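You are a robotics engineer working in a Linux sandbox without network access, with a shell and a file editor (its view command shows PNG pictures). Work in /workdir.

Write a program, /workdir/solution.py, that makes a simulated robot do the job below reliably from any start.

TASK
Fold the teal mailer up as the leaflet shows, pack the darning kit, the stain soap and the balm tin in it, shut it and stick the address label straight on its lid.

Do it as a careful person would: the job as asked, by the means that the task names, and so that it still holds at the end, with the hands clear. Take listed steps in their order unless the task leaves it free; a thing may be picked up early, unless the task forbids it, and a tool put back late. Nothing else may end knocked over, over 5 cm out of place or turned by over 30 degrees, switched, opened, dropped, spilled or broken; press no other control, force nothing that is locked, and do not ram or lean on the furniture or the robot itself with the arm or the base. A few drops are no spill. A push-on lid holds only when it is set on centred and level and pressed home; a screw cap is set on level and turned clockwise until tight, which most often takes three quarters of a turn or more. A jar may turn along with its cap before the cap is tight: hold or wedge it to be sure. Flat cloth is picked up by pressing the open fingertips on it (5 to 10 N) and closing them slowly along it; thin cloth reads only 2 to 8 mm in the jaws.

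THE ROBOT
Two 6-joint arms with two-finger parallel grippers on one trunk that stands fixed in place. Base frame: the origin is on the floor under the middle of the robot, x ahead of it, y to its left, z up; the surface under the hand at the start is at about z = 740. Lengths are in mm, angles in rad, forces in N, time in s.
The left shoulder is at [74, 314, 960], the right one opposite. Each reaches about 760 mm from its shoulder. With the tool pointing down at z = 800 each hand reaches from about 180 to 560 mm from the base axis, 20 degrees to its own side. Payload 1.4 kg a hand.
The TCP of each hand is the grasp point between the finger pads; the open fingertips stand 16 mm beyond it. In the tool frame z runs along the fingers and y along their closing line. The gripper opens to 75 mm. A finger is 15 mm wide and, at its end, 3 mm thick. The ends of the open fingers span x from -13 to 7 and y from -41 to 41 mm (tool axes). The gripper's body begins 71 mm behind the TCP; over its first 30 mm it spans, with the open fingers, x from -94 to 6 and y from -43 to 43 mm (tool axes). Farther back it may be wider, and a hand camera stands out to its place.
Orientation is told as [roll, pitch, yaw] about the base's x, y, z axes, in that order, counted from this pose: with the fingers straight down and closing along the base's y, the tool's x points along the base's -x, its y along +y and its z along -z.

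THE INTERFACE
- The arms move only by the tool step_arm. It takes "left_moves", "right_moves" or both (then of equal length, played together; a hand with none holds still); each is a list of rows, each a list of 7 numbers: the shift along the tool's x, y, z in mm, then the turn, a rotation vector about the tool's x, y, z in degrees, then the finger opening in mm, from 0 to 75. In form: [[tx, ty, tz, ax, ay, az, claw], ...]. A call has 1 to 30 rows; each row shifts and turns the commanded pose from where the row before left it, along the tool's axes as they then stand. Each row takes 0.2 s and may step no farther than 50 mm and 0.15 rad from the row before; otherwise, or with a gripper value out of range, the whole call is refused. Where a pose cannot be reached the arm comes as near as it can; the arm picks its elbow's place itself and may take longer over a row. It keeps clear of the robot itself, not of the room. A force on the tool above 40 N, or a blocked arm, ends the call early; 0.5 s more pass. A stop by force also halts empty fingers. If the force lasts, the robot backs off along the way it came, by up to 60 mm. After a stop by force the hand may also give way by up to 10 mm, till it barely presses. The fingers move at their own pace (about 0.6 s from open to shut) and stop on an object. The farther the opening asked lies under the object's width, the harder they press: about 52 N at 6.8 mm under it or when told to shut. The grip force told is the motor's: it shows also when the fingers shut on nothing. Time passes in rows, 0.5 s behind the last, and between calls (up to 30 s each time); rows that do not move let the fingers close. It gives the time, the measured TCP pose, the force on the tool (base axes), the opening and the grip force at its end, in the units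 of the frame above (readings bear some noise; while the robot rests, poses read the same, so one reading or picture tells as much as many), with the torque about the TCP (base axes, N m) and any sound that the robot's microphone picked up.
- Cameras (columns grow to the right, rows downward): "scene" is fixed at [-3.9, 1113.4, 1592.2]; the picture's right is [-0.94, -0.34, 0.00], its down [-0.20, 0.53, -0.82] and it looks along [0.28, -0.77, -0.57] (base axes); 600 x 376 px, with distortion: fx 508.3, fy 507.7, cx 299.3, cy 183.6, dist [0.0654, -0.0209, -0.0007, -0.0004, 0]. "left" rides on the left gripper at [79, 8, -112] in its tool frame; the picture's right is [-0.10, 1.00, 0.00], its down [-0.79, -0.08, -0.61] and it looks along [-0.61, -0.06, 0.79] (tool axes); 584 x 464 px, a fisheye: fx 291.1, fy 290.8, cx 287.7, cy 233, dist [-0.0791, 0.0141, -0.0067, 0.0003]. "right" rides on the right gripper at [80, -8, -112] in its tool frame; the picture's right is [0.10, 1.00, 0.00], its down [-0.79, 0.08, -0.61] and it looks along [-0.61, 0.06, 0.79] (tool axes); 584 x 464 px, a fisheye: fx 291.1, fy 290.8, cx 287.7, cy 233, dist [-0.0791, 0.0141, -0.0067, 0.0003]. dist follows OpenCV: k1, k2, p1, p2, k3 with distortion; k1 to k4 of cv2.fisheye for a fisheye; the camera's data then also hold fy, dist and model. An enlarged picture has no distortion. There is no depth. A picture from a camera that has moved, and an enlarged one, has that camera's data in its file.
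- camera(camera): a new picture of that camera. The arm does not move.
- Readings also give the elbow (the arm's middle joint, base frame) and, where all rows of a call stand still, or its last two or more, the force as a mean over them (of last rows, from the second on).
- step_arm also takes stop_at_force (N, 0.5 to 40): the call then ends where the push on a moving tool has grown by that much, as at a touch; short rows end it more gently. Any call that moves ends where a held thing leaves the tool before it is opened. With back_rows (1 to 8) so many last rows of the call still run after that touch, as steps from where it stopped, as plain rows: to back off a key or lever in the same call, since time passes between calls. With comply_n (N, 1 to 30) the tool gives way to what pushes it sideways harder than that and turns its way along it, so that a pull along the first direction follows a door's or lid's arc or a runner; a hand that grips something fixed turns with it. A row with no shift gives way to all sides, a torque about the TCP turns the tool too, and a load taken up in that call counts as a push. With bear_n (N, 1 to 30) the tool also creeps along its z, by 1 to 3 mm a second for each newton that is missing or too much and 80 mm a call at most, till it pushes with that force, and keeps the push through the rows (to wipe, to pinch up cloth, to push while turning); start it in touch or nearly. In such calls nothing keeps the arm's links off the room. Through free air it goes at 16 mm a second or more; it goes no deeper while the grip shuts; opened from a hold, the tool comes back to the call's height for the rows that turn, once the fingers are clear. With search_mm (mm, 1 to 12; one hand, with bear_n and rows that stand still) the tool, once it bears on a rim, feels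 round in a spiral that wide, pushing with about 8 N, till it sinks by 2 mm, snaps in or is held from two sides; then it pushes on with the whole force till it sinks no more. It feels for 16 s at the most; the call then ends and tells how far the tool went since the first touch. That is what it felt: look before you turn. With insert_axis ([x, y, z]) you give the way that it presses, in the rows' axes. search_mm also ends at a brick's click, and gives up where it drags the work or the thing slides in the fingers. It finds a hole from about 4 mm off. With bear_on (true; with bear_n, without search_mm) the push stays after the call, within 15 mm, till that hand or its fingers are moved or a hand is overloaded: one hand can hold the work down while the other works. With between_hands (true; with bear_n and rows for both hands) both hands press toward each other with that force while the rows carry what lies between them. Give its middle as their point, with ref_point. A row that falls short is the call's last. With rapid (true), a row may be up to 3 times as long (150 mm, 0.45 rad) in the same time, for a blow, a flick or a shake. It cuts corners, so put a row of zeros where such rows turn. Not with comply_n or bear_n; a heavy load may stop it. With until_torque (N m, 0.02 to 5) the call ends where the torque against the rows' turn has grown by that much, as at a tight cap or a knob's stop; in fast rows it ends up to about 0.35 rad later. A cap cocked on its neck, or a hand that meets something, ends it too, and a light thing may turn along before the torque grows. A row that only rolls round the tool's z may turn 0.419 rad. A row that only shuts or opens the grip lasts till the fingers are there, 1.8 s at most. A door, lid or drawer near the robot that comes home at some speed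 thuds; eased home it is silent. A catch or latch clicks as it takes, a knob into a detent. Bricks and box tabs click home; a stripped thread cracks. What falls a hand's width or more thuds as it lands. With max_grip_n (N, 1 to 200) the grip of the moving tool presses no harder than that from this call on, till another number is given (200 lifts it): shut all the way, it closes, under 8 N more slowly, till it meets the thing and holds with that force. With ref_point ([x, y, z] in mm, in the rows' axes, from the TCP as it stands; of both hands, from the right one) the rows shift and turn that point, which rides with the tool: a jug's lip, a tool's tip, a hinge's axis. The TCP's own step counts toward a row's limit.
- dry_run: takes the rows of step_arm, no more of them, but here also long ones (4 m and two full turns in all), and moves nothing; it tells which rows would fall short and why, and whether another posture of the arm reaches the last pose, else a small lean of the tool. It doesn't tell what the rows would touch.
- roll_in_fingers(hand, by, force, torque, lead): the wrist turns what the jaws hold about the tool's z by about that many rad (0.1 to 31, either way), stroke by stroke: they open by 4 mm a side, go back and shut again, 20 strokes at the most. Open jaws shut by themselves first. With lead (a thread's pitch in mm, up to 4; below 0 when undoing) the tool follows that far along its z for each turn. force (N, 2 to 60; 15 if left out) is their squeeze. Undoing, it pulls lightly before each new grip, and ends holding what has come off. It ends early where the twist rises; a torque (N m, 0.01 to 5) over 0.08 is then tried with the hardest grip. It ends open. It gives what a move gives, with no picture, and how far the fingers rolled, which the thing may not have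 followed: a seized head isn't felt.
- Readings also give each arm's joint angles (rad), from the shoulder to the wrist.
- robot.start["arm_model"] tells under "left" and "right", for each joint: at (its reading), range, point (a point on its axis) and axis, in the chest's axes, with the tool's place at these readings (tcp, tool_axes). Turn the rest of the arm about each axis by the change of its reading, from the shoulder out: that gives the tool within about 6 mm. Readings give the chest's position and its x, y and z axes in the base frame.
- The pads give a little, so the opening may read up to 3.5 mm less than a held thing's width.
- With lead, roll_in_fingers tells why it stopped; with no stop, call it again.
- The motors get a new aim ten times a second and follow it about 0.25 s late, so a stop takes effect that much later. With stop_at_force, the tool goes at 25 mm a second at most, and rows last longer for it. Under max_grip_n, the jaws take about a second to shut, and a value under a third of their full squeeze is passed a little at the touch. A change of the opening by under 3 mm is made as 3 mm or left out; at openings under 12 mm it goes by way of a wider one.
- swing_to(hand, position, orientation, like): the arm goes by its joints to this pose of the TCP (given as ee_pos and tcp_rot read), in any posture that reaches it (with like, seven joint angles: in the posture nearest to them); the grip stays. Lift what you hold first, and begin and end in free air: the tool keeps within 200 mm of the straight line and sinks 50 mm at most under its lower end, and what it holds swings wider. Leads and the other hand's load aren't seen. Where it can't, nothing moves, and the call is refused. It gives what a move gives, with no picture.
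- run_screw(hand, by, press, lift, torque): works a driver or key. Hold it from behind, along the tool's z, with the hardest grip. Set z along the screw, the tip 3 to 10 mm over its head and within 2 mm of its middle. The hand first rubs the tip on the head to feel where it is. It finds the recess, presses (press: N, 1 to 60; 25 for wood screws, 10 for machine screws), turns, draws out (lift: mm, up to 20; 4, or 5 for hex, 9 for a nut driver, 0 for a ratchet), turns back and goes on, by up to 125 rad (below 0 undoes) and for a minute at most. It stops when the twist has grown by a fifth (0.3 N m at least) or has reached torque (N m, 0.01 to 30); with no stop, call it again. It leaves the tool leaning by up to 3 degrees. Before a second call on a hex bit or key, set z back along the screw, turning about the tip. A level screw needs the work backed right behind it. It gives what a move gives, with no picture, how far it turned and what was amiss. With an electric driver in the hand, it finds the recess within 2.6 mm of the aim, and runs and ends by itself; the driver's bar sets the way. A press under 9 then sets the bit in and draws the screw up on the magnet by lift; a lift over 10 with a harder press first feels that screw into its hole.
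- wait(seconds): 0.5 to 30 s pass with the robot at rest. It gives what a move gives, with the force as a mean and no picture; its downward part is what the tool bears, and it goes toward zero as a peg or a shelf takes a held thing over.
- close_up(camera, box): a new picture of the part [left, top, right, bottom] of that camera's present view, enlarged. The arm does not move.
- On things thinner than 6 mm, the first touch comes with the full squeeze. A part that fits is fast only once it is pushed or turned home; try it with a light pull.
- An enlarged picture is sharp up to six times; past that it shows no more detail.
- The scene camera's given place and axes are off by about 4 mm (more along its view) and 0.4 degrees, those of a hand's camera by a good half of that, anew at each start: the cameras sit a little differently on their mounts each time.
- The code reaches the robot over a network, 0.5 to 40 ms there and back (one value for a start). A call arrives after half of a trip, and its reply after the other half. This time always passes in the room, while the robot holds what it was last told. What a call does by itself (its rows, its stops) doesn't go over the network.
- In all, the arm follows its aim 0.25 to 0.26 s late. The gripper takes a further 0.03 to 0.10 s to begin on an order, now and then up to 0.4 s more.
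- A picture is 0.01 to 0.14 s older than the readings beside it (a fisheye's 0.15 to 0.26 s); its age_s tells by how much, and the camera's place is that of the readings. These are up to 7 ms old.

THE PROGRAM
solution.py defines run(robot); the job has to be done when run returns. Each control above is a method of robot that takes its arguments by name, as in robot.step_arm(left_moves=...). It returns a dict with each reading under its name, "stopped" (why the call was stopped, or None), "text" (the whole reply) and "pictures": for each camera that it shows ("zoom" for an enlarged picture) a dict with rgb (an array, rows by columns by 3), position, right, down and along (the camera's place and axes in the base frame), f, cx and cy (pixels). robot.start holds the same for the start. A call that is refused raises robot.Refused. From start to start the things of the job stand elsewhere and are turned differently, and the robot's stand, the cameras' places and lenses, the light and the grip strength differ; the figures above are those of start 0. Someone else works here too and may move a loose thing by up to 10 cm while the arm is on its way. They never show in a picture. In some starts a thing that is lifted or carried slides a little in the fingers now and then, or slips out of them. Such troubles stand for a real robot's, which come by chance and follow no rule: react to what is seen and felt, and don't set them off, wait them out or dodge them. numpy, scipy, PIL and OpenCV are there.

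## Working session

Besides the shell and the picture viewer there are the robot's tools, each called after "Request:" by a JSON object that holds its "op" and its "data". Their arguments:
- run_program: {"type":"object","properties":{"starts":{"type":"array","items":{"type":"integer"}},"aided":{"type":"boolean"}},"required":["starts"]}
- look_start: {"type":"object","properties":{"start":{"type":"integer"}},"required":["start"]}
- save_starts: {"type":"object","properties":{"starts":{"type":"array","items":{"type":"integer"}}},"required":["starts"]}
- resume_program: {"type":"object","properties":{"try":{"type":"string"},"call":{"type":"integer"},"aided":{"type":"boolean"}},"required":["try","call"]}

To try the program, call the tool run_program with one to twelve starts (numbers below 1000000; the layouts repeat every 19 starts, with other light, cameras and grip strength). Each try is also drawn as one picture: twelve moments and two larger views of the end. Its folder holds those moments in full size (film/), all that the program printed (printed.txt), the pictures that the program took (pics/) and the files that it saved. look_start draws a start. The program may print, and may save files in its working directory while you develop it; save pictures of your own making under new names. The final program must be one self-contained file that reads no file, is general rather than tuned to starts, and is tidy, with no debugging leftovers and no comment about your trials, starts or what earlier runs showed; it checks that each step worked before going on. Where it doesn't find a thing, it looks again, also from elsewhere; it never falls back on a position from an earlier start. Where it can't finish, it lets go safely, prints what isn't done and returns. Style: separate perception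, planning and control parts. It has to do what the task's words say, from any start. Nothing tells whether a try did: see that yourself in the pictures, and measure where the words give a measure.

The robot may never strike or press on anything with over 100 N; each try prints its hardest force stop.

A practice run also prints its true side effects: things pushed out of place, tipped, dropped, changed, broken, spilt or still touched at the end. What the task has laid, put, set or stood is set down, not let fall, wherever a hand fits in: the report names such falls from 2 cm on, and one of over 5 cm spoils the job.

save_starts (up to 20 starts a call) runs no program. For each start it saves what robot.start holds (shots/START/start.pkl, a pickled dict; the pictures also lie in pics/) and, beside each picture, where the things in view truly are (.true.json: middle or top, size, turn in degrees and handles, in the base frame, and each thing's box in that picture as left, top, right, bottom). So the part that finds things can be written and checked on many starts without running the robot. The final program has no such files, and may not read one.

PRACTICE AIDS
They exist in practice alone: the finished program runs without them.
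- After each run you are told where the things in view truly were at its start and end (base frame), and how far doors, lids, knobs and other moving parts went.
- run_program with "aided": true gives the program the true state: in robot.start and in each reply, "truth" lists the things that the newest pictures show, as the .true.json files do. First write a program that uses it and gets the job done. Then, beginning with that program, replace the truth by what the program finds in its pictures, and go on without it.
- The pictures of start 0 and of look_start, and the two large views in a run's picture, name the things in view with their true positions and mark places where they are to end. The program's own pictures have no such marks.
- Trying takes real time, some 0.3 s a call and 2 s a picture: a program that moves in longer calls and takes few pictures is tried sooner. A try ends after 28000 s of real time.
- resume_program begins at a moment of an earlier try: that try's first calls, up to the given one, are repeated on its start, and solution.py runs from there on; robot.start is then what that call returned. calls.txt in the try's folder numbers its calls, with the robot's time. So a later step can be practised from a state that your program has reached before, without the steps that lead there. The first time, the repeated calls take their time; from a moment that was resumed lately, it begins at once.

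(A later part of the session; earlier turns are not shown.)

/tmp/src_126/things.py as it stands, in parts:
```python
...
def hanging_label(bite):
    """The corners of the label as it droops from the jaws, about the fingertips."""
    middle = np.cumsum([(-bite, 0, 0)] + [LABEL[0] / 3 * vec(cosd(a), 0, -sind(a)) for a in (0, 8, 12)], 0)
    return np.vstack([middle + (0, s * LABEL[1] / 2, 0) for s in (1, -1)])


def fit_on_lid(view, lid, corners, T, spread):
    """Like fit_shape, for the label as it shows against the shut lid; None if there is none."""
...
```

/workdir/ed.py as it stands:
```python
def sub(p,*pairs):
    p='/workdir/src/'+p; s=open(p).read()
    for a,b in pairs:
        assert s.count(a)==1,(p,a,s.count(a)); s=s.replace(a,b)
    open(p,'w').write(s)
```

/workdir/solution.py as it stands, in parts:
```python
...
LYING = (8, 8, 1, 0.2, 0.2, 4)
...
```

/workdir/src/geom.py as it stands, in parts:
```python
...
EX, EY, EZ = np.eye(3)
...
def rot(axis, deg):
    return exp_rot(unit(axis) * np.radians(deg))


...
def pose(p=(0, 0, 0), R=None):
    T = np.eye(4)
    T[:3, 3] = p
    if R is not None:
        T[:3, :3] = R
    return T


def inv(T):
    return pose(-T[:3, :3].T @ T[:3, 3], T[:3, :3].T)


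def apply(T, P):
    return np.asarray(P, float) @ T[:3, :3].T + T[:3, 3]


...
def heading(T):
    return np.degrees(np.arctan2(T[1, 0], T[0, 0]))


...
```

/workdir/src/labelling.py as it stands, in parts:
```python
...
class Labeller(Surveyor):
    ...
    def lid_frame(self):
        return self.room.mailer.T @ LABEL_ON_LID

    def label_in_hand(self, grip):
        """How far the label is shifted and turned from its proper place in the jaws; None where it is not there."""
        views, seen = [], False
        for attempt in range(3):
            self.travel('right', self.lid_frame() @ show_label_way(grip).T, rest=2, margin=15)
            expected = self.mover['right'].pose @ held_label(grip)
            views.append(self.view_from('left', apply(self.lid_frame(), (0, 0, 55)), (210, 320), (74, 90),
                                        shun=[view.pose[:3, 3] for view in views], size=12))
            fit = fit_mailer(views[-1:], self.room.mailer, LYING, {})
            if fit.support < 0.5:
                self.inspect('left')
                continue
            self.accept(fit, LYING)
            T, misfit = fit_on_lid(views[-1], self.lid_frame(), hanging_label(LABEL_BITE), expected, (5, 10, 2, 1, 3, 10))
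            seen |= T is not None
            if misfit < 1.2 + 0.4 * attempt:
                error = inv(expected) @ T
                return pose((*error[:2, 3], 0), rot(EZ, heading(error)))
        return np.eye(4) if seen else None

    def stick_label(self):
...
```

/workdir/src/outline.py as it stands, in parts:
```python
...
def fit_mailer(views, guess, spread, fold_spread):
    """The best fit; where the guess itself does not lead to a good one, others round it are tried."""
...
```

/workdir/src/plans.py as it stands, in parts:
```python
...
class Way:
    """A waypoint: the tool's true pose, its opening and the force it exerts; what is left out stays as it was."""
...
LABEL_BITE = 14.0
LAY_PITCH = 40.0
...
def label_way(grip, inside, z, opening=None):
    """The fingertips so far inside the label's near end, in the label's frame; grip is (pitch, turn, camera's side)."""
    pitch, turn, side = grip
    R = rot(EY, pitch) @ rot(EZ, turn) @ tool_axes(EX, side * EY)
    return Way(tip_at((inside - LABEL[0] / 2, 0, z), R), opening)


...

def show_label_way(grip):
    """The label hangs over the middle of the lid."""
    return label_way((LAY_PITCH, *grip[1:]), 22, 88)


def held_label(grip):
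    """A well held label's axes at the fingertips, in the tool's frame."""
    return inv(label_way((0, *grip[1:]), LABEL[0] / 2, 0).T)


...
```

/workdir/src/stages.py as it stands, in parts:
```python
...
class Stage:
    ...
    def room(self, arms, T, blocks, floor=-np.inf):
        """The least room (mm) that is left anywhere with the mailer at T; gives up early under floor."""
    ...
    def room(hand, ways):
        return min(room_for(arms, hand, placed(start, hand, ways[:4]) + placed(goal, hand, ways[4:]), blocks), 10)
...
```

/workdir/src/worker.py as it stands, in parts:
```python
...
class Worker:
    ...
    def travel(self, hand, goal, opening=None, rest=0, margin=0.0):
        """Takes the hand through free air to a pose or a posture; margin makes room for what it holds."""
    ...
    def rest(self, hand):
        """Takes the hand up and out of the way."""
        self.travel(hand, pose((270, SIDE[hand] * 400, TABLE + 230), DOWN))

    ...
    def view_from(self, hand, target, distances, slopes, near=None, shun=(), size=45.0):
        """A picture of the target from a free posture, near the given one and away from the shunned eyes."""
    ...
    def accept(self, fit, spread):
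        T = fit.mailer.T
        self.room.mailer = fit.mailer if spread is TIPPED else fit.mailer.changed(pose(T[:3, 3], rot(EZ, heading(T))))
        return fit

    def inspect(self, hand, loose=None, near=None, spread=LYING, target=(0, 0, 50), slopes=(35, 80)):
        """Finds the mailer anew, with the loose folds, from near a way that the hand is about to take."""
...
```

```bash
cd /workdir && cat > /tmp/e.py <<'EOF'
from ed import sub
sub('plans.py', ('''def show_label_way(grip):
    """The label hangs over the middle of the lid."""
    return label_way((LAY_PITCH, *grip[1:]), 22, 88)''', '''def show_label_way(grip, turn):
    """The label hangs over the middle of the lid, the wrist turned out of the other hand's sight."""
    return Way(pose(R=rot(EZ, turn)) @ label_way((LAY_PITCH, *grip[1:]), 22, 88).T)'''))
sub('labelling.py', ('''        views, seen = [], False
        for attempt in range(3):
            self.travel('right', self.lid_frame() @ show_label_way(grip).T, rest=2, margin=15)
            expected = self.mover['right'].pose @ held_label(grip)
            views.append(self.view_from('left', apply(self.lid_frame(), (0, 0, 55)), (210, 320), (74, 90),
                                        shun=[view.pose[:3, 3] for view in views], size=12))
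            fit = fit_mailer(views[-1:], self.room.mailer, LYING, {})
            if fit.support < 0.5:
                self.inspect('left')
                continue
            self.accept(fit, LYING)
            T, misfit = fit_on_lid(views[-1], self.lid_frame(), hanging_label(LABEL_BITE), expected, (5, 10, 2, 1, 3, 10))
            seen |= T is not None
            if misfit < 1.2 + 0.4 * attempt:
                error = inv(expected) @ T
                return pose((*error[:2, 3], 0), rot(EZ, heading(error)))
        return np.eye(4) if seen else None
''', '''        eyes, seen = [], []
        for turn in (18, 30, 10, 0):
            if eyes:
                self.rest('left')
            try:
                self.travel('right', self.lid_frame() @ show_label_way(grip, turn).T, rest=2, margin=15)
                view = self.view_from('left', apply(self.lid_frame(), (0, 0, 55)), (210, 320), (74, 90), shun=eyes, size=12)
            except Trouble:
                continue
            eyes.append(view.pose[:3, 3])
            fit = fit_mailer([view], self.room.mailer, LYING, {})
            if fit.support < 0.5:
                self.inspect('left')
                continue
            self.accept(fit, LYING)
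            expected = self.mover['right'].pose @ held_label(grip)
            T, misfit = fit_on_lid(view, self.lid_frame(), hanging_label(LABEL_BITE), expected, (5, 10, 2, 1, 3, 10))
            if misfit < 1.2 + 0.4 * len(seen):
                error = inv(expected) @ T
                return pose((*error[:2, 3], 0), rot(EZ, heading(error)))
            seen.append(T is not None)
        return None if seen and not any(seen) else np.eye(4)
'''))
EOF
PYTHONPATH=/workdir python3 /tmp/e.py && grep -n "class Way" -A14 src/*.py | head -30; grep -n "show_label_way" src/*.py *.py | grep -v solution; python3 build.py dev; grep -n "== 19" runs/128_start26/log.txt
```

```text
src/plans.py:7:class Way:
src/plans.py-8-    """A waypoint: the tool's true pose, its opening and the force it exerts; what is left out stays as it was."""
src/plans.py-9-
src/plans.py-10-    def __init__(self, T=None, opening=None, push=None):
src/plans.py-11-        self.T, self.opening, self.push = T, opening, None if push is None else np.array(push, float)
src/plans.py-12-
src/plans.py-13-    def after(self, last):
src/plans.py-14-        return Way(last.T if self.T is None else self.T, last.opening if self.opening is None else self.opening,
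src/plans.py-15-                   last.push if self.push is None else self.push)
src/plans.py-16-
src/plans.py-17-    def toward(self, other, share):
src/plans.py-18-        return Way(blend(self.T, other.T, share), self.opening + share * (other.opening - self.opening),
src/plans.py-19-                   self.push + share * (other.push - self.push))
src/plans.py-20-
src/plans.py-21-
src/labelling.py:39:                self.travel('right', self.lid_frame() @ show_label_way(grip, turn).T, rest=2, margin=15)
src/plans.py:347:def show_label_way(grip, turn):
2849 lines
90:== 19 stick_label call 380 t=838 TRUE 395,23,-5 t0 F89 B91 L91 T88 lfe90 lbe90 lw102 lo90 lt93 li87
```

Request:
{"op": "resume_program", "data": {"try": "128_start26", "call": 380, "aided": true}}

```text
start 26: the program ran to its end; ended at 922 s after 47 calls; force stops 0; side effects: none; picture: runs/129_start26/film.png
truly, at the start (base frame, mm): teal mailer middle [406.0, 30.0, 741.0], turned -70.0 degrees; darning kit middle [538.0, 412.0, 748.0], turned -142.0 degrees; teal mailer inside top [409.0, 32.0, 743.0], turned -70.0 degrees; stain soap middle [440.0, 423.0, 748.0], turned -103.0 degrees; balm tin middle [676.0, 329.0, 748.0], turned 122.0 degrees; address label middle [544.0, -217.0, 815.0], turned -110.0 degrees; teal mailer left inner wall middle [335.0, 230.0, 741.0], turned to 0.0 degrees (shut 90.0, open 0.0); teal mailer left wall top middle [347.0, 195.0, 741.0], turned to 0.0 degrees (shut 90.0, open 0.0); teal mailer left outer wall middle [360.0, 160.0, 741.0], turned to 0.0 degrees (shut 90.0, open 0.0); teal mailer left back ear middle [454.0, 184.0, 741.0], turned to 0.0 degrees (shut 90.0, open 0.0); teal mailer left front ear middle [271.0, 119.0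, 741.0], turned to -0.0 degrees (shut 90.0, open 0.0); teal mailer left lid wing middle [550.0, 206.0, 741.0], turned to 0.0 degrees (shut 90.0, open 0.0); teal mailer back wall middle [498.0, 63.0, 741.0], turned to -0.0 degrees (shut 90.0, open 0.0); teal mailer right front ear middle [357.0, -123.0, 741.0], turned to -0.0 degrees (shut 90.0, open 0.0); teal mailer right inner wall middle [476.0, -169.0, 741.0], turned to 0.0 degrees (shut 90.0, open 0.0); label feeder middle [579.0, -230.0, 777.0], turned -110.0 degrees
truly, at the end (base frame, mm): address label middle [398.0, 22.0, 809.0], turned -94.0 degrees; teal mailer left wall top middle [407.0, 124.0, 809.0], turned to 92.6 degrees (shut 90.0, open 0.0); teal mailer left outer wall middle [407.0, 128.0, 776.0], turned to 89.6 degrees (shut 90.0, open 0.0); teal mailer left inner wall middle [406.0, 120.0, 776.0], turned to 86.8 degrees (shut 90.0, open 0.0); teal mailer right wall top middle [390.0, -75.0, 809.0], turned to 92.9 degrees (shut 90.0, open 0.0); teal mailer right front ear middle [354.0, -72.0, 775.0], turned to 89.6 degrees (shut 90.0, open 0.0); teal mailer right outer wall middle [389.0, -79.0, 776.0], turned to 89.6 degrees (shut 90.0, open 0.0); teal mailer right inner wall middle [390.0, -72.0, 776.0], turned to 86.5 degrees (shut 90.0, open 0.0); label feeder middle [579.0, -230.0, 777.0], turned -110.0 degrees; teal mailer right lid wing middle [391.0, -61.0, 782.0], turned to 103.2 degrees (shut 90.0, open 0.0); teal mailer front wall middle [334.0, 30.0, 775.0], turned to 89.4 degrees (shut 90.0, open 0.0); teal mailer tuck flap middle [337.0, 30.0, 774.0], turned to 88.3 degrees (shut 90.0, open 0.0); teal mailer lid middle [399.0, 24.0, 807.0], turned to 91.3 degrees (shut 90.0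, open 0.0)
truly, parts that move: teal mailer left inner wall turns from 90 (shut) to 0 (open) degrees: 0 at the start, 0 to 102.5 on the way, 86.8 at the end; teal mailer left wall top turns from 90 (shut) to 0 (open) degrees: 0 at the start, 0 to 98.1 on the way, 92.6 at the end; teal mailer left outer wall turns from 90 (shut) to 0 (open) degrees: 0 at the start, -0.1 to 90.4 on the way, 89.6 at the end; teal mailer left back ear turns from 90 (shut) to 0 (open) degrees: 0 at the start, -77.5 to 146 on the way, 89.6 at the end; teal mailer left front ear turns from 90 (shut) to 0 (open) degrees: -0 at the start, -0 to 150.4 on the way, 89.6 at the end; teal mailer left lid wing turns from 90 (shut) to 0 (open) degrees: 0 at the start, -23.4 to 172 on the way, 102.5 at the end; teal mailer back wall turns from 90 (shut) to 0 (open) degrees: -0 at the start, -0 to 162 on the way, 90.8 at the end; teal mailer right front ear turns from 90 (shut) to 0 (open) degrees: -0 at the start, -0 to 139.7 on the way, 89.6 at the end
```

```bash
cd /workdir && python3 build.py && cat src/head.txt && cat src/survey.py src/folding.py
```

```text
2770 lines
"""Folds the teal mailer up, packs the three items in it, shuts it and sticks the address label on its lid.

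Perception fits models of the mailer, the items and the label to their outlines in the pictures; views of the flat
blank also tell how the arms and cameras truly stand. Planning lays out the hands' ways in the mailer's own frame and
picks, for each stage, a place for the mailer that leaves both arms room. Control plays those ways, checks each step by
picture, grip or sound, and repeats it where it has not worked. Lengths are in mm and angles, but for joints, in degrees.
"""
import numpy as np
from worker import *


class Surveyor(Worker):
    """Finds the things on the table, and how the hands and cameras truly stand."""

    def find_blank(self):
        views = self.eyes.first_views()
        for attempt in range(3):
            T = rough_blank(views)
            if T is not None:
                return T
            for hand, s in SIDE.items():
                lifted = shifted(self.mover[hand].aim, (0, 0, 20))
                self.mover.go(hand, [lifted, pose((300, s * (330 - 140 * attempt), lifted[2, 3]), DOWN)], rest=2)
            views = [self.eyes.take(name) for name in ('scene', *SIDE)]
        raise Trouble('the flat mailer is not to be seen')

    def sight_blank(self, view, sightings):
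        spread = (25, 25, 15, 3, 3, 4) if view.name in SIDE else (20, 20, 8, 1, 1, 3)
        fit = fit_mailer([view], self.room.mailer, spread, {})
        if fit.support > 0.8 and fit.hits.sum() > 90:
            sightings.append(Sighting(view, fit))

    def calibrate(self):
        """Looks at the flat blank from many sides; gives the views that agree with each other."""
        room, eyes = self.room, self.eyes
        for attempt in range(3):
            sightings = []
            for hand in SIDE:
                self.rest(OTHER[hand])
                self.mover.go(hand, Way(opening=0))
                middle = apply(room.mailer.T, (60, 0, 0))
                points = vantage_points(self.router(hand), middle, (270, 420), (35, 90), 900, attempt)
                for q in most_varied([q for q, _ in points], 10):
                    self.travel(hand, q, rest=2)
                    self.sight_blank(eyes.take(hand), sightings)
            self.rest('right')
            view = eyes.close_up(apply(room.mailer.T, (90, 0, 0)), 330)
            if view is not None:
                self.sight_blank(view, sightings)
            blank, misfits = eyes.calibrate(sightings, room.mailer.T)
            room.mailer = Mailer(blank)
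            good = [s.view for s, m in zip(sightings, misfits) if m < 2.5]
            if all(sum(v.name == hand for v in good) >= 7 for hand in SIDE):
                return good
        raise Trouble('the cameras cannot be matched with the arms')

    def search(self, hand, name, views=()):
        """Finds an item or the label: in the given views, or else in new ones from all over that side of the table."""
        for spot in [None] * bool(views) + [(430, 350), (300, 480), (580, 400), (420, 560), (400, 100), (400, -150)]:
            if spot is not None:
                views = [self.view_from(hand, vec(spot[0], SIDE[hand] * spot[1], TABLE), (330, 420), (55, 90))]
            T = rough_label(views) if name == 'label' else rough_item(views, name)
            if T is not None:
                T, misfit = fit_solid([self.view_from(hand, T[:3, 3], (240, 360), (55, 90))], name, T, 60)
                if misfit < 4:
                    return T
        raise Trouble(f'the {name} is not to be seen')

    def survey(self):
        room = self.room
        room.mailer = Mailer(self.find_blank())
        room.far = apply(room.mailer.T, (316, 0, 0))[0] + 30
        views = self.calibrate()
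        self.eyes.learn_table(views, room.mailer.T)
        room.table = bare_table(views)
        room.near, room.far = room.mailer.T[0, 3] - 120, leaflet_foot(room.table, room.mailer.T)
        room.place_label(self.search('right', 'label', views))
        for name in ITEMS:
            room.items[name] = self.search('left', name, views)
import numpy as np
from worker import *


class Folder(Worker):
    """Folds the flat blank up into an open box. Each crease is taken far beyond square, since it springs back."""
    LEEWAY = 15.0

    def drag_blank(self):
        arms = self.mover.arms
        for attempt in range(4):
            self.inspect('left', near=scoop_ways()[0], target=(80, 40, 0))
            here, goal = self.room.mailer.T, self.places['scoop']
            if attempt or best_drag(arms, here, goal, self.room.fixed())[0] < 2:
                goal = place_for_scoop(arms, self.room.fixed(), here)
            room = STAGES['scoop'].room(arms, here, self.room.fixed())
            if np.allclose(here, goal, atol=0.01) or room > 8 - 5 * attempt and (attempt or np.hypot(*gap(here, goal)) < 20):
                return
            ways = best_drag(arms, here, goal, self.room.fixed())[1]
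            self.approach({h: ways[h][0] for h in SIDE})
            self.mover.move({h: self.at(h, ways[h][1]) for h in SIDE}, rest=1)
            self.mover.move({h: self.at(h, ways[h][2:4]) for h in SIDE}, speed=40)
            self.mover.move({h: placed(goal, h, ways[h][4]) for h in SIDE}, speed=60, turn=15, rest=2)
            self.mover.move({h: placed(goal, h, ways[h][5:]) for h in SIDE})
            self.expect(T=goal)
        raise Trouble('the blank cannot be drawn into reach')

    def scoop(self):
        """Gets a finger of the left hand under the lid's wing."""
        scoop, stop = scoop_ways(), backstop_ways()
        self.approach({'left': scoop[0], 'right': stop[0]})
        self.mover.move({'left': self.at('left', scoop[1]), 'right': self.at('right', stop[1])}, rest=1)
        self.mover.move({'left': self.at('left', scoop[2:4]), 'right': self.at('right', stop[2:4])}, speed=50, rest=2)
        for way in scoop[4:]:
            self.follow('left', way, speed=50)
        self.follow('right', stop[4:])

    def grip_lid(self):
        """Raises the lid with the back wall, and pinches it with the left hand."""
        loose = {'back': 10, 'lid': 4, 'left wing': 6}
        for attempt in range(5):
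            start = max(self.fold('back') - 8, 10)
            if start > 10:
                self.reach('left', [raise_lid_way(start, 70), raise_lid_way(start)])
            else:
                self.scoop()
            pin = max((pin_base_ways(x) for x in (0, 7, 14, 21)),
                      key=lambda ways: min(room_for(self.mover.arms, 'right', self.at('right', ways), []), 10))
            self.inspect('right', loose, pin[0], TIPPED, (60, 0, 0))
            self.expect(T=levelled(self.room.mailer.T))
            self.reach('right', pin, speed=70, rest=1)
            self.follow('left', [raise_lid_way(a) for a in (10, 20, 35, 50, 65, 80) if a >= start] + [lid_way(78, 7, opening=30)])
            self.follow('left', lid_way(82, 8), rest=3)
            held = 1.2 < self.mover['left'].width < 4.5
            if not held:
                self.back_off('left', 50, 90)
            self.follow('right', [Way(push=NO_PUSH), pin[0]])
            self.expect({'back': 80 if held else 20, 'lid': 7 * held, 'left wing': 0})
            self.rest('right')
            if held:
                return
            self.inspect('left', loose | {'back': 25}, scoop_ways()[0], target=(80, 40, 0))
        raise Trouble('the lid cannot be raised')

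    def crease_back_wall(self):
        """The left hand lays the lid over the base, and the right one presses the back wall down."""
        goal, right = self.places['back'], self.mover['right']
        over = (self.at('left', [lid_way(62, 4)])
                + placed(self.places['upright'] @ pose((8, 0, 0)), 'left', [lid_way(62, 4)])
                + placed(self.places['upright'], 'left', [lid_way(85, 8), lid_way(106, 8)])
                + placed(goal, 'left', [lid_way(114, 8), lid_way(126, 9), lid_way(141, 9), Way(push=(0, 0, -3))]))
        self.mover.go('left', over, speed=60, turn=20, rest=2)
        self.expect({'back': 138, 'lid': 8}, goal)
        self.inspect('right', {'back': 4, 'lid': 5}, press_back_way(138, 50))
        mailer = self.room.mailer
        grip = inv(mailer.T @ panel_pose('lid', mailer.folds)) @ self.mover['left'].pose
        self.reach('right', [press_back_way(138, 50), press_back_way(138, 6)], rest=1)
        for angle, force in ((141, 8), (146, 16), (150, 22), (154, 24), (156, 27), (157, 30)):
            self.mover.move({'right': self.at('right', press_back_way(angle, force=force)),
                             'left': self.at('left', lid_way(angle, min(4, 155 - angle), grip, push=(0, 0, -2)))},
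                            speed=50, rest=3)
            if force >= 24:
                self.mover.wait(12)
                if apply(right.pose, (0, 0, TIP))[2] < mailer.T[2, 3] + 18:
                    break
        self.follow('right', [press_back_way(146), press_back_way(138, 10), press_back_way(138, 50)])
        self.rest('right')
        self.follow('left', lid_way(125, 5, grip), speed=80, turn=25)
        self.mover.go('left', placed(self.places['front'], 'left', lid_way(102, 2)), speed=80, turn=25)
        self.expect({'back': 100, 'lid': 0, 'left back ear': -44, 'right back ear': -44}, self.places['front'])

    def raise_front_wall(self):
        """The left hand rocks the mailer by its lid, so that the right one can pinch the front wall and bend it up."""
        goal = self.places['front']
        self.mover.go('left', placed(goal, 'left', [lid_way(92), lid_way(80, tilt=10), lid_way(74, tilt=26)]),
                      speed=80, turn=20, rest=2)
        self.expect({'back': 82, 'lid': -8}, goal @ rocked(22))
        for attempt in range(3):
            self.inspect('right', {'back': 10, 'lid': 10, 'left back ear': 12, 'right back ear': 12},
                         front_way(0, 28, 75, 90), TIPPED, (-30, 0, 20))
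            tilt = np.degrees(np.arcsin(-self.room.mailer.T[2, 0]))
            self.reach('right', [front_way(0, 50 - tilt, 75, back) for back in (80, 0)], rest=1)
            if self.pinch('right', 1.2, 8):
                break
            self.back_off('right', 75, 80)
        else:
            raise Trouble('the front wall cannot be gripped')
        level, steps = levelled(self.room.mailer.T @ inv(rocked(tilt))), ((16, 40), (7, 65), (0, 90))
        self.mover.move({'right': [placed(level @ rocked(t), 'right', front_way(a)) for t, a in steps] + [Way(push=(0, 0, -8))],
                         'left': placed(goal, 'left', [lid_way(88 - t / 2, tilt=t) for t, _ in steps] + [Way()])},
                        turn=25, rest=2)
        if self.mover['right'].width < 1.2:
            raise Trouble('the front wall has slipped')
        self.mover.go('left', placed(goal, 'left', wing_back_ways()[:3]), speed=80, rest=3)
        self.mover.go('left', placed(goal, 'left', wing_back_ways()[3:]))
        self.expect({'front': 88, 'back': 88, 'lid': 0}, level)
        self.rest('left')
        self.follow('right', front_way(FRONT_HELD, push=(0, 0, -8)), turn=20)
        self.carry('right', 'left')

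    def has_slid(self, hand):
        return gap(self.mover[hand].pose, self.mover[hand].aim)[0] > 18

    def carry(self, hand, stage, force=14.0):
        """Slides the mailer to its place for a stage, and holds it down there."""
        goal, arm, self.stage = self.places[stage], self.mover[hand], stage
        held = arm.aim
        if self.has_slid(hand):
            held = pose(arm.pose[:3, 3], exp_rot(rotvec(arm.pose[:3, :3] @ held[:3, :3].T) * EZ) @ held[:3, :3])
        self.mover.go(hand, [Way(held, push=(0, 0, -2)), goal @ inv(levelled(self.room.mailer.T)) @ held], speed=60, turn=20)
        self.mover.press(hand, force)
        self.expect(T=goal)

    def inspect_held(self, hand, loose, near, target):
        """Looks at the mailer that the other hand holds; that hand brings it back where it is off its place."""
        holder = OTHER[hand]
        fit = self.inspect(hand, loose, near, target=target)
        if not self.has_slid(holder) and gap(self.room.mailer.T, self.places[self.stage])[0] < self.LEEWAY:
            return fit
        self.rest(hand)
        self.carry(holder, self.stage, -self.mover[holder].push[2])
        return self.inspect(hand, loose, near, target=target)

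    def inspect_side(self, hand, parts, near):
        loose = {'front': 3, 'back': 5, 'lid': 5} | {f'{hand} {part}': spread for part, spread in parts.items()}
        return self.inspect_held(hand, loose, near, (0, SIDE[hand] * 55, 40))

    def fold_ears(self, hand):
        self.inspect_side(hand, {'back ear': 12}, ear_ways('front')[0][0])
        for wall in ('front', 'back'):
            name, (approach, fold, away) = f'{hand} {wall} ear', ear_ways(wall)
            for attempt in range(3):
                self.reach(hand, approach, rest=1)
                self.follow(hand, fold, speed=70, rest=2)
                self.mover.wait(8)
                self.follow(hand, away, speed=100)
                self.expect({name: 82})
                view = self.inspect_side(hand, {f'{wall} ear': 25}, away[-1]).views[-1]
                self.expect({name: ear_angle(view, self.room.mailer, name)})
                if self.fold(name) > 78 - 10 * attempt:
                    break
            else:
                raise Trouble(f'the {name} does not stay folded')

    def raise_flap(self, hand):
        """The holding hand tips the mailer, so that this one gets under the side flap and breaks its crease."""
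        holder, name = OTHER[hand], f'{hand} outer'
        under, (up, away) = under_flap_ways(hand), raise_flap_ways()
        for attempt in range(3):
            held = self.mover.state(holder)
            tipped = self.at(holder, Way(tipped_for(hand))).T @ inv(self.room.mailer.T) @ held.T
            self.reach(hand, under[:2])
            self.mover.go(holder, [Way(push=NO_PUSH), tipped], turn=15, rest=2)
            self.follow(hand, under[2:], speed=80, rest=1)
            self.mover.go(holder, [held.T, held], turn=15, rest=1)
            self.follow(hand, up, speed=70, rest=2)
            self.follow(hand, away, speed=110)
            self.expect({name: 40})
            self.inspect_side(hand, {'outer': 20, 'top': 4, 'inner': 4}, roll_ways()[0])
            if self.fold(name) > 22:
                return
        raise Trouble(f'the {hand} side wall cannot be raised')

    def roll_wall(self, hand):
        """Rolls the flap over the ears and squeezes it into a double wall."""
        arm, self.mover.clicks = self.mover[hand], 0
        self.reach(hand, roll_ways(self.fold(f'{hand} outer') - 8), speed=70, rest=2)
        self.follow(hand, wall_way(32, 0, y=96.5), rest=3)
        for attempt in range(6):
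            if arm.width < 10:
                break
            self.follow(hand, [Way(opening=min(arm.width + 7, 75)), wall_way(15, y=97.5)], rest=1)
            self.pinch(hand, 0, 10)
        if not 6 < arm.width < 10:
            raise Trouble(f'the {hand} wall does not close')
        self.mover.wait(4)
        self.expect(side_done(hand))

    def lock_wall(self, hand):
        """Slides the inner wall down under a light grip and presses on its top, till both its tabs have clicked in."""
        arm, T = self.mover[hand], self.room.mailer.T
        T = T @ pose((0, apply(inv(T) @ arm.pose, (0, 0, 10))[1] - SIDE[hand] * 99.5, 0))
        for attempt in range(4):
            for stroke in range(2):
                if self.mover.clicks < 2:
                    self.mover.go(hand, placed(T, hand, [Way(opening=20, push=NO_PUSH), wall_way(30)]), rest=1, max_grip_n=10)
                    self.mover.go(hand, Way(opening=0), rest=9)
                    self.mover.go(hand, placed(T, hand, wall_way(18, push=(0, 0, -15))), speed=30, rest=2)
            self.mover.go(hand, [Way(arm.pose, push=NO_PUSH), Way(opening=30)], rest=1, max_grip_n=200)
            self.mover.go(hand, placed(T, hand, [wall_way(92), wall_top_way(90), wall_top_way(79)]), rest=1)
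            for force in (3, 10, 20):
                self.mover.go(hand, placed(T, hand, wall_top_way(70, force)), speed=40, rest=2)
            self.mover.go(hand, placed(T, hand, [Way(push=NO_PUSH), wall_top_way(100)]))
            if self.mover.clicks >= 2 or attempt == 3:
                break
            self.mover.go(hand, placed(T, hand, [wall_way(92, 36), wall_way(30)]))
        if not self.mover.clicks:
            raise Trouble(f'the tabs of the {hand} wall do not click in')

    def hold_wall(self):
        """The left hand takes the box by its left wall."""
        for attempt in range(3):
            self.inspect('left', {'back': 3, 'lid': 5}, wall_hold_way(100))
            self.approach({'left': wall_hold_way(100, 40)})
            self.follow('left', wall_hold_way(), rest=1)
            if self.pinch('left', 6, 11):
                return
            self.follow('left', [Way(opening=40), wall_hold_way(100)])
        raise Trouble('the left wall cannot be gripped')

    def change_hands(self):
        self.hold_wall()
        self.back_off('right', 40, 80)
        self.rest('right')
        self.carry('left', 'right')
```

```bash
cd /workdir && cat src/packing.py src/closing.py
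```

```text
import numpy as np
from survey import *
from folding import *

ANY_LEAN = (20, 0, 35, 48, -15)


class Packer(Surveyor, Folder):
    """Handles the three items, with the left hand."""

    def obstacles(self, name):
        flat = self.fold('back') < 20
        return self.room.fixed() + self.room.loose(name) + ([] if flat else self.room.mailer.blocks())

    def grip_for(self, name, leans):
        return best_grip(self.mover.arms, name, self.room.items[name], leans, self.obstacles(name))

    def look_at_item(self, name, view=None):
        """Updates an item's pose from the given view, else from above it, else by a search; gives how far off it was."""
        before = self.room.items[name]
        T, misfit = (None, np.inf) if view is None else fit_solid([view], name, before)
        if misfit > 3:
            T, misfit = fit_solid([self.view_from('left', before[:3, 3], (260, 360), (50, 90))], name, before)
        T = T if misfit < 4 else self.search('left', name)
        turn = 0 if name == 'balm tin' else wrap(heading(T) - heading(before), 180)
        self.room.items[name] = pose(T[:3, 3], rot(EZ, heading(before) + turn))
        return np.hypot(*gap(before, self.room.items[name]))

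    def holds(self, name):
        return -7 < self.mover['left'].width - ITEMS[name][1] < 5

    def take(self, name, leans):
        """Picks an item up; gives the hand's lean, or None where none of the leans will do."""
        wide = ITEMS[name][1] + 22
        for attempt in range(6):
            grip = self.grip_for(name, leans)
            if grip is None:
                return None
            lean, yaw = grip
            self.travel('left', self.room.items[name] @ item_way(lean, 65, yaw=yaw).T, wide, rest=2)
            above = self.mover['left'].aim
            if self.look_at_item(name, self.eyes.take('left')) > 12 or self.mover['left'].aim is not above:
                continue
            down = placed(self.room.items[name], 'left', [item_way(lean, z, yaw=yaw) for z in (30, 0)])
            self.mover.go('left', down, speed=80, rest=1)
            self.mover.go('left', Way(opening=0), rest=6, max_grip_n=14)
            self.mover.go('left', [down[0], above], speed=80, rest=1)
            if self.holds(name):
                self.room.taken = name, lean, self.room.items.pop(name) @ pose(R=rot(EZ, yaw))
                return lean
            self.mover.go('left', [down[1], Way(opening=wide), above], speed=80)
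        raise Trouble(f'the {name} cannot be picked up')

    def still_holds(self, name):
        """Where the item has slipped out of the jaws, finds it again."""
        if self.holds(name):
            return True
        self.room.taken = None
        self.mover.go('left', Way(opening=60))
        self.room.items[name] = self.search('left', name)
        return False

    def put(self, name, lean, T, height):
        """Sets the held item down at T from above, and lifts the jaws off it; tells whether it got there."""
        self.mover.go('left', T @ item_way(lean, height).T, rest=1)
        if not self.still_holds(name):
            return False
        self.mover.go('left', placed(T, 'left', [item_way(lean, 20), item_way(lean, -2)]), speed=60, rest=2)
        self.mover.go('left', Way(opening=ITEMS[name][1] + 9), rest=2)
        self.room.items[name], self.room.taken = levelled(T), None
        self.mover.go('left', placed(T, 'left', [item_way(lean, 24), item_way(lean, height)]), speed=60)
        return True

    def put_back(self):
        """Returns an item that is in the hand to where it was taken from."""
        if self.room.taken is not None:
            name, lean, T = self.room.taken
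            self.travel('left', T @ item_way(lean, 50).T, margin=20)
            self.put(name, lean, T, 50)

    def rake(self, name):
        """Draws an item that lies too far off nearer."""
        T, arms = self.room.items[name], self.mover.arms
        out = (T[:3, 3] - arms['left'].chain.point[0]) * (1, 1, 0)
        options = []
        for turn, size in ((0, ITEMS[name][0]), (90, ITEMS[name][1]), (180, ITEMS[name][0]), (270, ITEMS[name][1])):
            frame = T @ pose(R=rot(EZ, turn))
            if frame[:3, 0] @ unit(out) > 0.5:
                options += [placed(frame, 'left', rake_ways(size / 2, lean)) for lean in (36, 44, 52)]
        blocks = self.room.fixed()
        ways = max(options, key=lambda ways: min(room_for(arms, 'left', ways, blocks), 12))
        if np.linalg.norm(out) < 400 or room_for(arms, 'left', ways, blocks) < 0:
            raise Trouble(f'the {name} is out of reach')
        self.travel('left', ways[0].T, ways[0].opening)
        self.mover.go('left', ways[1:], speed=60)
        self.room.items[name] = shifted(T, ways[2].T[:3, 3] - ways[1].T[:3, 3])
        self.look_at_item(name)

    def park(self, name, busy):
        """Lays an item on a free spot, clear of the busy balls, from where it is easy to pack."""
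        for attempt in range(5):
            lean = self.take(name, ANY_LEAN)
            if lean is None:
                self.rake(name)
                continue
            spot = parking_spot(self.mover.arms, self.room, name, lean, busy)
            self.travel('left', spot @ item_way(lean, 50).T, margin=20)
            if self.put(name, lean, spot, 50):
                return
        raise Trouble(f'the {name} cannot be moved aside')

    def make_room(self):
        """Plans where the mailer lies for each stage, and moves the items that would be in the way or hard to pack."""
        self.places, busy = plan_places(self.mover.arms, self.room)
        for name in sorted(ITEMS, key=lambda name: self.grip_for(name, ANY_LEAN) is None):
            if self.room.distance(name, busy) < 12 or self.grip_for(name, PACKING[name][1]) is None:
                self.park(name, busy)
        self.mover.go('left', Way(), max_grip_n=200)

    def in_box(self, name):
        """Where an item lies in the box; None while it is outside."""
        place = apply(inv(self.room.mailer.T), self.room.items[name][:3, 3])
        return place if (np.abs(place[:2]) < (62, 94)).all() else None

    def look_into_box(self):
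        """Finds the box anew, and the items that should be in it."""
        packed, before = [name for name in self.room.items if self.in_box(name) is not None], self.room.mailer.T
        views = self.inspect('left', {'lid': 4}, slopes=(70, 88)).views
        for name in packed:
            expected = self.room.mailer.T @ inv(before) @ self.room.items[name]
            T, misfit = fit_solid(views, name, expected, 70, partly=True)
            self.room.items[name] = T if misfit < 8 else self.search('left', name)

    def shove_aside(self, name):
        """Pushes a packed item toward its wall, as far as the lid's wing allows."""
        width = ITEMS[name][1]
        for attempt in range(2):
            place = self.in_box(name)
            if place is None or not 10 < abs(place[1]) < CLEAR_OF_WINGS - width / 2 - 5:
                return
            ways = shove_ways(*place[:2], width)
            self.reach('left', ways[:2])
            self.follow('left', ways[2:4], speed=40, rest=2)
            self.follow('left', ways[4:], speed=80)
            self.room.items[name] = self.room.mailer.T @ pose((0, np.sign(place[1]) * (CLEAR_OF_WINGS - width / 2), CARD))
            self.look_into_box()

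    def place_in_box(self, name):
        """Where to set an item down; the tin goes in the middle between the other two."""
        spot = PACKING[name][0]
        if name == 'balm tin' and all(self.in_box(other) is not None for other in list(PACKING)[:2]):
            edges = [y - np.sign(y) * ITEMS[other][1] / 2 for other in list(PACKING)[:2] for y in [self.in_box(other)[1]]]
            spot = shifted(spot, (0, np.clip(np.mean(edges), -14, 8) - spot[1, 3], 0))
        return spot

    def pack_item(self, name):
        for attempt in range(6):
            if self.in_box(name) is not None:
                return
            lean = self.take(name, PACKING[name][1])
            if lean is None:
                self.park(name, STAGES['pack'].balls(self.mover.arms, self.room.mailer.T))
                continue
            spot = self.place_in_box(name)
            self.approach({'left': Way(shifted(spot @ item_way(lean, 100).T, (-10, 90, 0)))}, {'lid': 4}, margin=20)
            if self.put(name, lean, self.room.mailer.T @ spot, 90):
                self.look_into_box()
        raise Trouble(f'the {name} cannot be packed')

    def pack(self):
        self.rest('right')
        self.carry('left', 'pack', 2)
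        self.follow('left', [Way(push=NO_PUSH), Way(opening=40)])
        self.follow('left', wall_hold_way(105))
        self.look_into_box()
        for name in PACKING:
            self.pack_item(name)
            if name != 'balm tin':
                self.shove_aside(name)
        self.room.items.clear()
        self.mover.go('left', Way(), max_grip_n=200)
import numpy as np
from folding import *


class Closer(Folder):
    """Folds the lid's flaps and shuts the box."""

    def against(self, holder, ways, share, axes=(1, 1, 0)):
        """The holding hand's answer to the pushes of the working hand's ways."""
        return [Way(push=self.mover[holder].push - share * way.push * axes) for way in ways]

    def on_lid(self, hand, ways):
        """Ways in the base frame, from ways that are laid out for an upright lid."""
        lean = panel_pose('lid', {'back': 90, 'lid': self.fold('lid')}) @ inv(panel_pose('lid', {'back': 90}))
        return placed(self.room.mailer.T @ lean, hand, ways)

    def inspect_lid(self, hand, loose, near):
        if hand == 'right':
            self.inspect_held(hand, {'lid': 6} | loose, near, (30, 0, 100))
        else:
            self.inspect(hand, {'lid': 6} | loose, near, target=(30, 0, 100))

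    def twist(self, hand, name, ways, rest_angle):
        """Breaks a flap's crease by turning the jaws about it, which leaves the lid nearly unloaded."""
        ways_in, twist, ways_out = ways
        self.inspect_lid(hand, {name: 4}, ways_in[0])
        for attempt in range(3):
            self.travel(hand, self.on_lid(hand, ways_in[0]).T, ways_in[0].opening)
            self.mover.go(hand, self.on_lid(hand, ways_in[1:]), rest=1)
            self.follow(hand, twist, rest=2)
            self.mover.wait(1)
            self.follow(hand, ways_out)
            self.expect({name: rest_angle})
            self.inspect_lid(hand, {name: 20}, ways_out[-1])
            if self.fold(name) > 30:
                return
        raise Trouble(f'the {name} cannot be creased')

    def crease_tuck(self):
        self.hold_wall()
        self.carry('left', 'tuck', 22)
        self.twist('right', 'tuck', tuck_twist_ways(), 45)
        self.rest('right')
        self.carry('left', 'shut', 18)

    def fold_wing(self, hand):
        """Creases a wing and lays it on the lid, where the jaws then hold both."""
        holder, name = OTHER[hand], f'{hand} wing'
        self.twist(hand, name, wing_twist_ways(), 48)
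        for attempt in range(3):
            near, fold = wing_fold_ways(min(self.fold(name), 65))
            self.reach(hand, near, rest=1)
            fold = self.at(hand, fold)
            self.mover.move({hand: fold, holder: self.against(holder, fold, 0.7)}, speed=60, rest=3)
            if 4 < self.mover[hand].width < 16:
                self.expect({name: 172, 'lid': 3})
                return
            self.follow(hand, wing_release_ways(3), speed=70)
            self.inspect_lid(hand, {name: 30}, near[0])
        raise Trouble(f'the {name} cannot be folded')

    def fold_wings(self):
        self.fold_wing('right')
        self.follow('left', [Way(push=NO_PUSH), Way(opening=40), wall_hold_way(90)])
        self.mover.go('right', Way(push=(0, 0, -4)))
        self.fold_wing('left')
        self.mover.wait(8)
        self.follow('left', wing_release_ways(3), speed=70)
        self.expect({'left wing': 100})

    def tighten_knee(self):
        """Narrows the grip across tuck flap and lid till the flap is folded far enough to pass the front wall."""
        for attempt in range(3):
            self.expect({'tuck': 110, 'left wing': 102, 'right wing': 104})
            self.inspect('right', {'lid': 8, 'tuck': 12}, target=(0, 0, 100), slopes=(20, 65))
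            if self.fold('tuck') > 107:
                return
            narrower = np.clip(0.7 * (113 - self.fold('tuck')), 4, 9)
            self.mover.go('left', Way(opening=self.mover['left'].opening - narrower), rest=3)

    def shut_lid(self):
        """The right hand lowers the lid halfway; the left one folds the tuck flap under, leads it in and presses."""
        self.rest('left')
        self.follow('right', [lower_lid_way(3, 0, 7)] + [lower_lid_way(a, 2, 7) for a in (15, 30, 46)], turn=20, rest=2)
        self.expect({'lid': 44})
        self.inspect('left', {'lid': 6, 'tuck': 8}, knee_ways(44, 42)[0][0], target=(0, 0, 100))
        lid = self.fold('lid')
        near, fold, lower = knee_ways(lid, min(self.fold('tuck'), 52))
        self.reach('left', near, rest=1)
        fold = self.at('left', fold)
        self.mover.move({'left': fold, 'right': self.against('right', fold, 0.8, 1)}, speed=50, rest=2)
        self.mover.move({'left': self.at('left', lower[0]), 'right': Way(push=(0, 0, -2))}, speed=50, rest=3)
        self.follow('right', wing_release_ways(lid), speed=70)
        self.tighten_knee()
        self.follow('left', lower[1:], speed=40, turn=20, rest=1)
        self.follow('left', lid_down_ways(), speed=50, turn=25, rest=1)
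        self.expect({'lid': 90, 'tuck': 90, 'left wing': 90, 'right wing': 90})
        self.rest('right')
        self.press_lid()

    def press_lid(self):
        self.inspect('left', {'lid': 15}, press_lid_way(90, under=40))
        if self.fold('lid') < 70:
            raise Trouble('the tuck flap has not gone into the box')
        self.reach('left', [press_lid_way(90, under=under) for under in (45, 12, -3)], speed=60, rest=1)
        for force in (9, 14, 20):
            self.mover.press('left', force, rest=3)
            if apply(self.mover['left'].pose, (0, 0, TIP))[2] < self.room.mailer.T[2, 3] + LID_TOP + 3:
                break
        self.mover.wait(10)
        self.follow('left', [Way(push=NO_PUSH), press_lid_way(90, under=60)])
        self.expect({'lid': 90})
```

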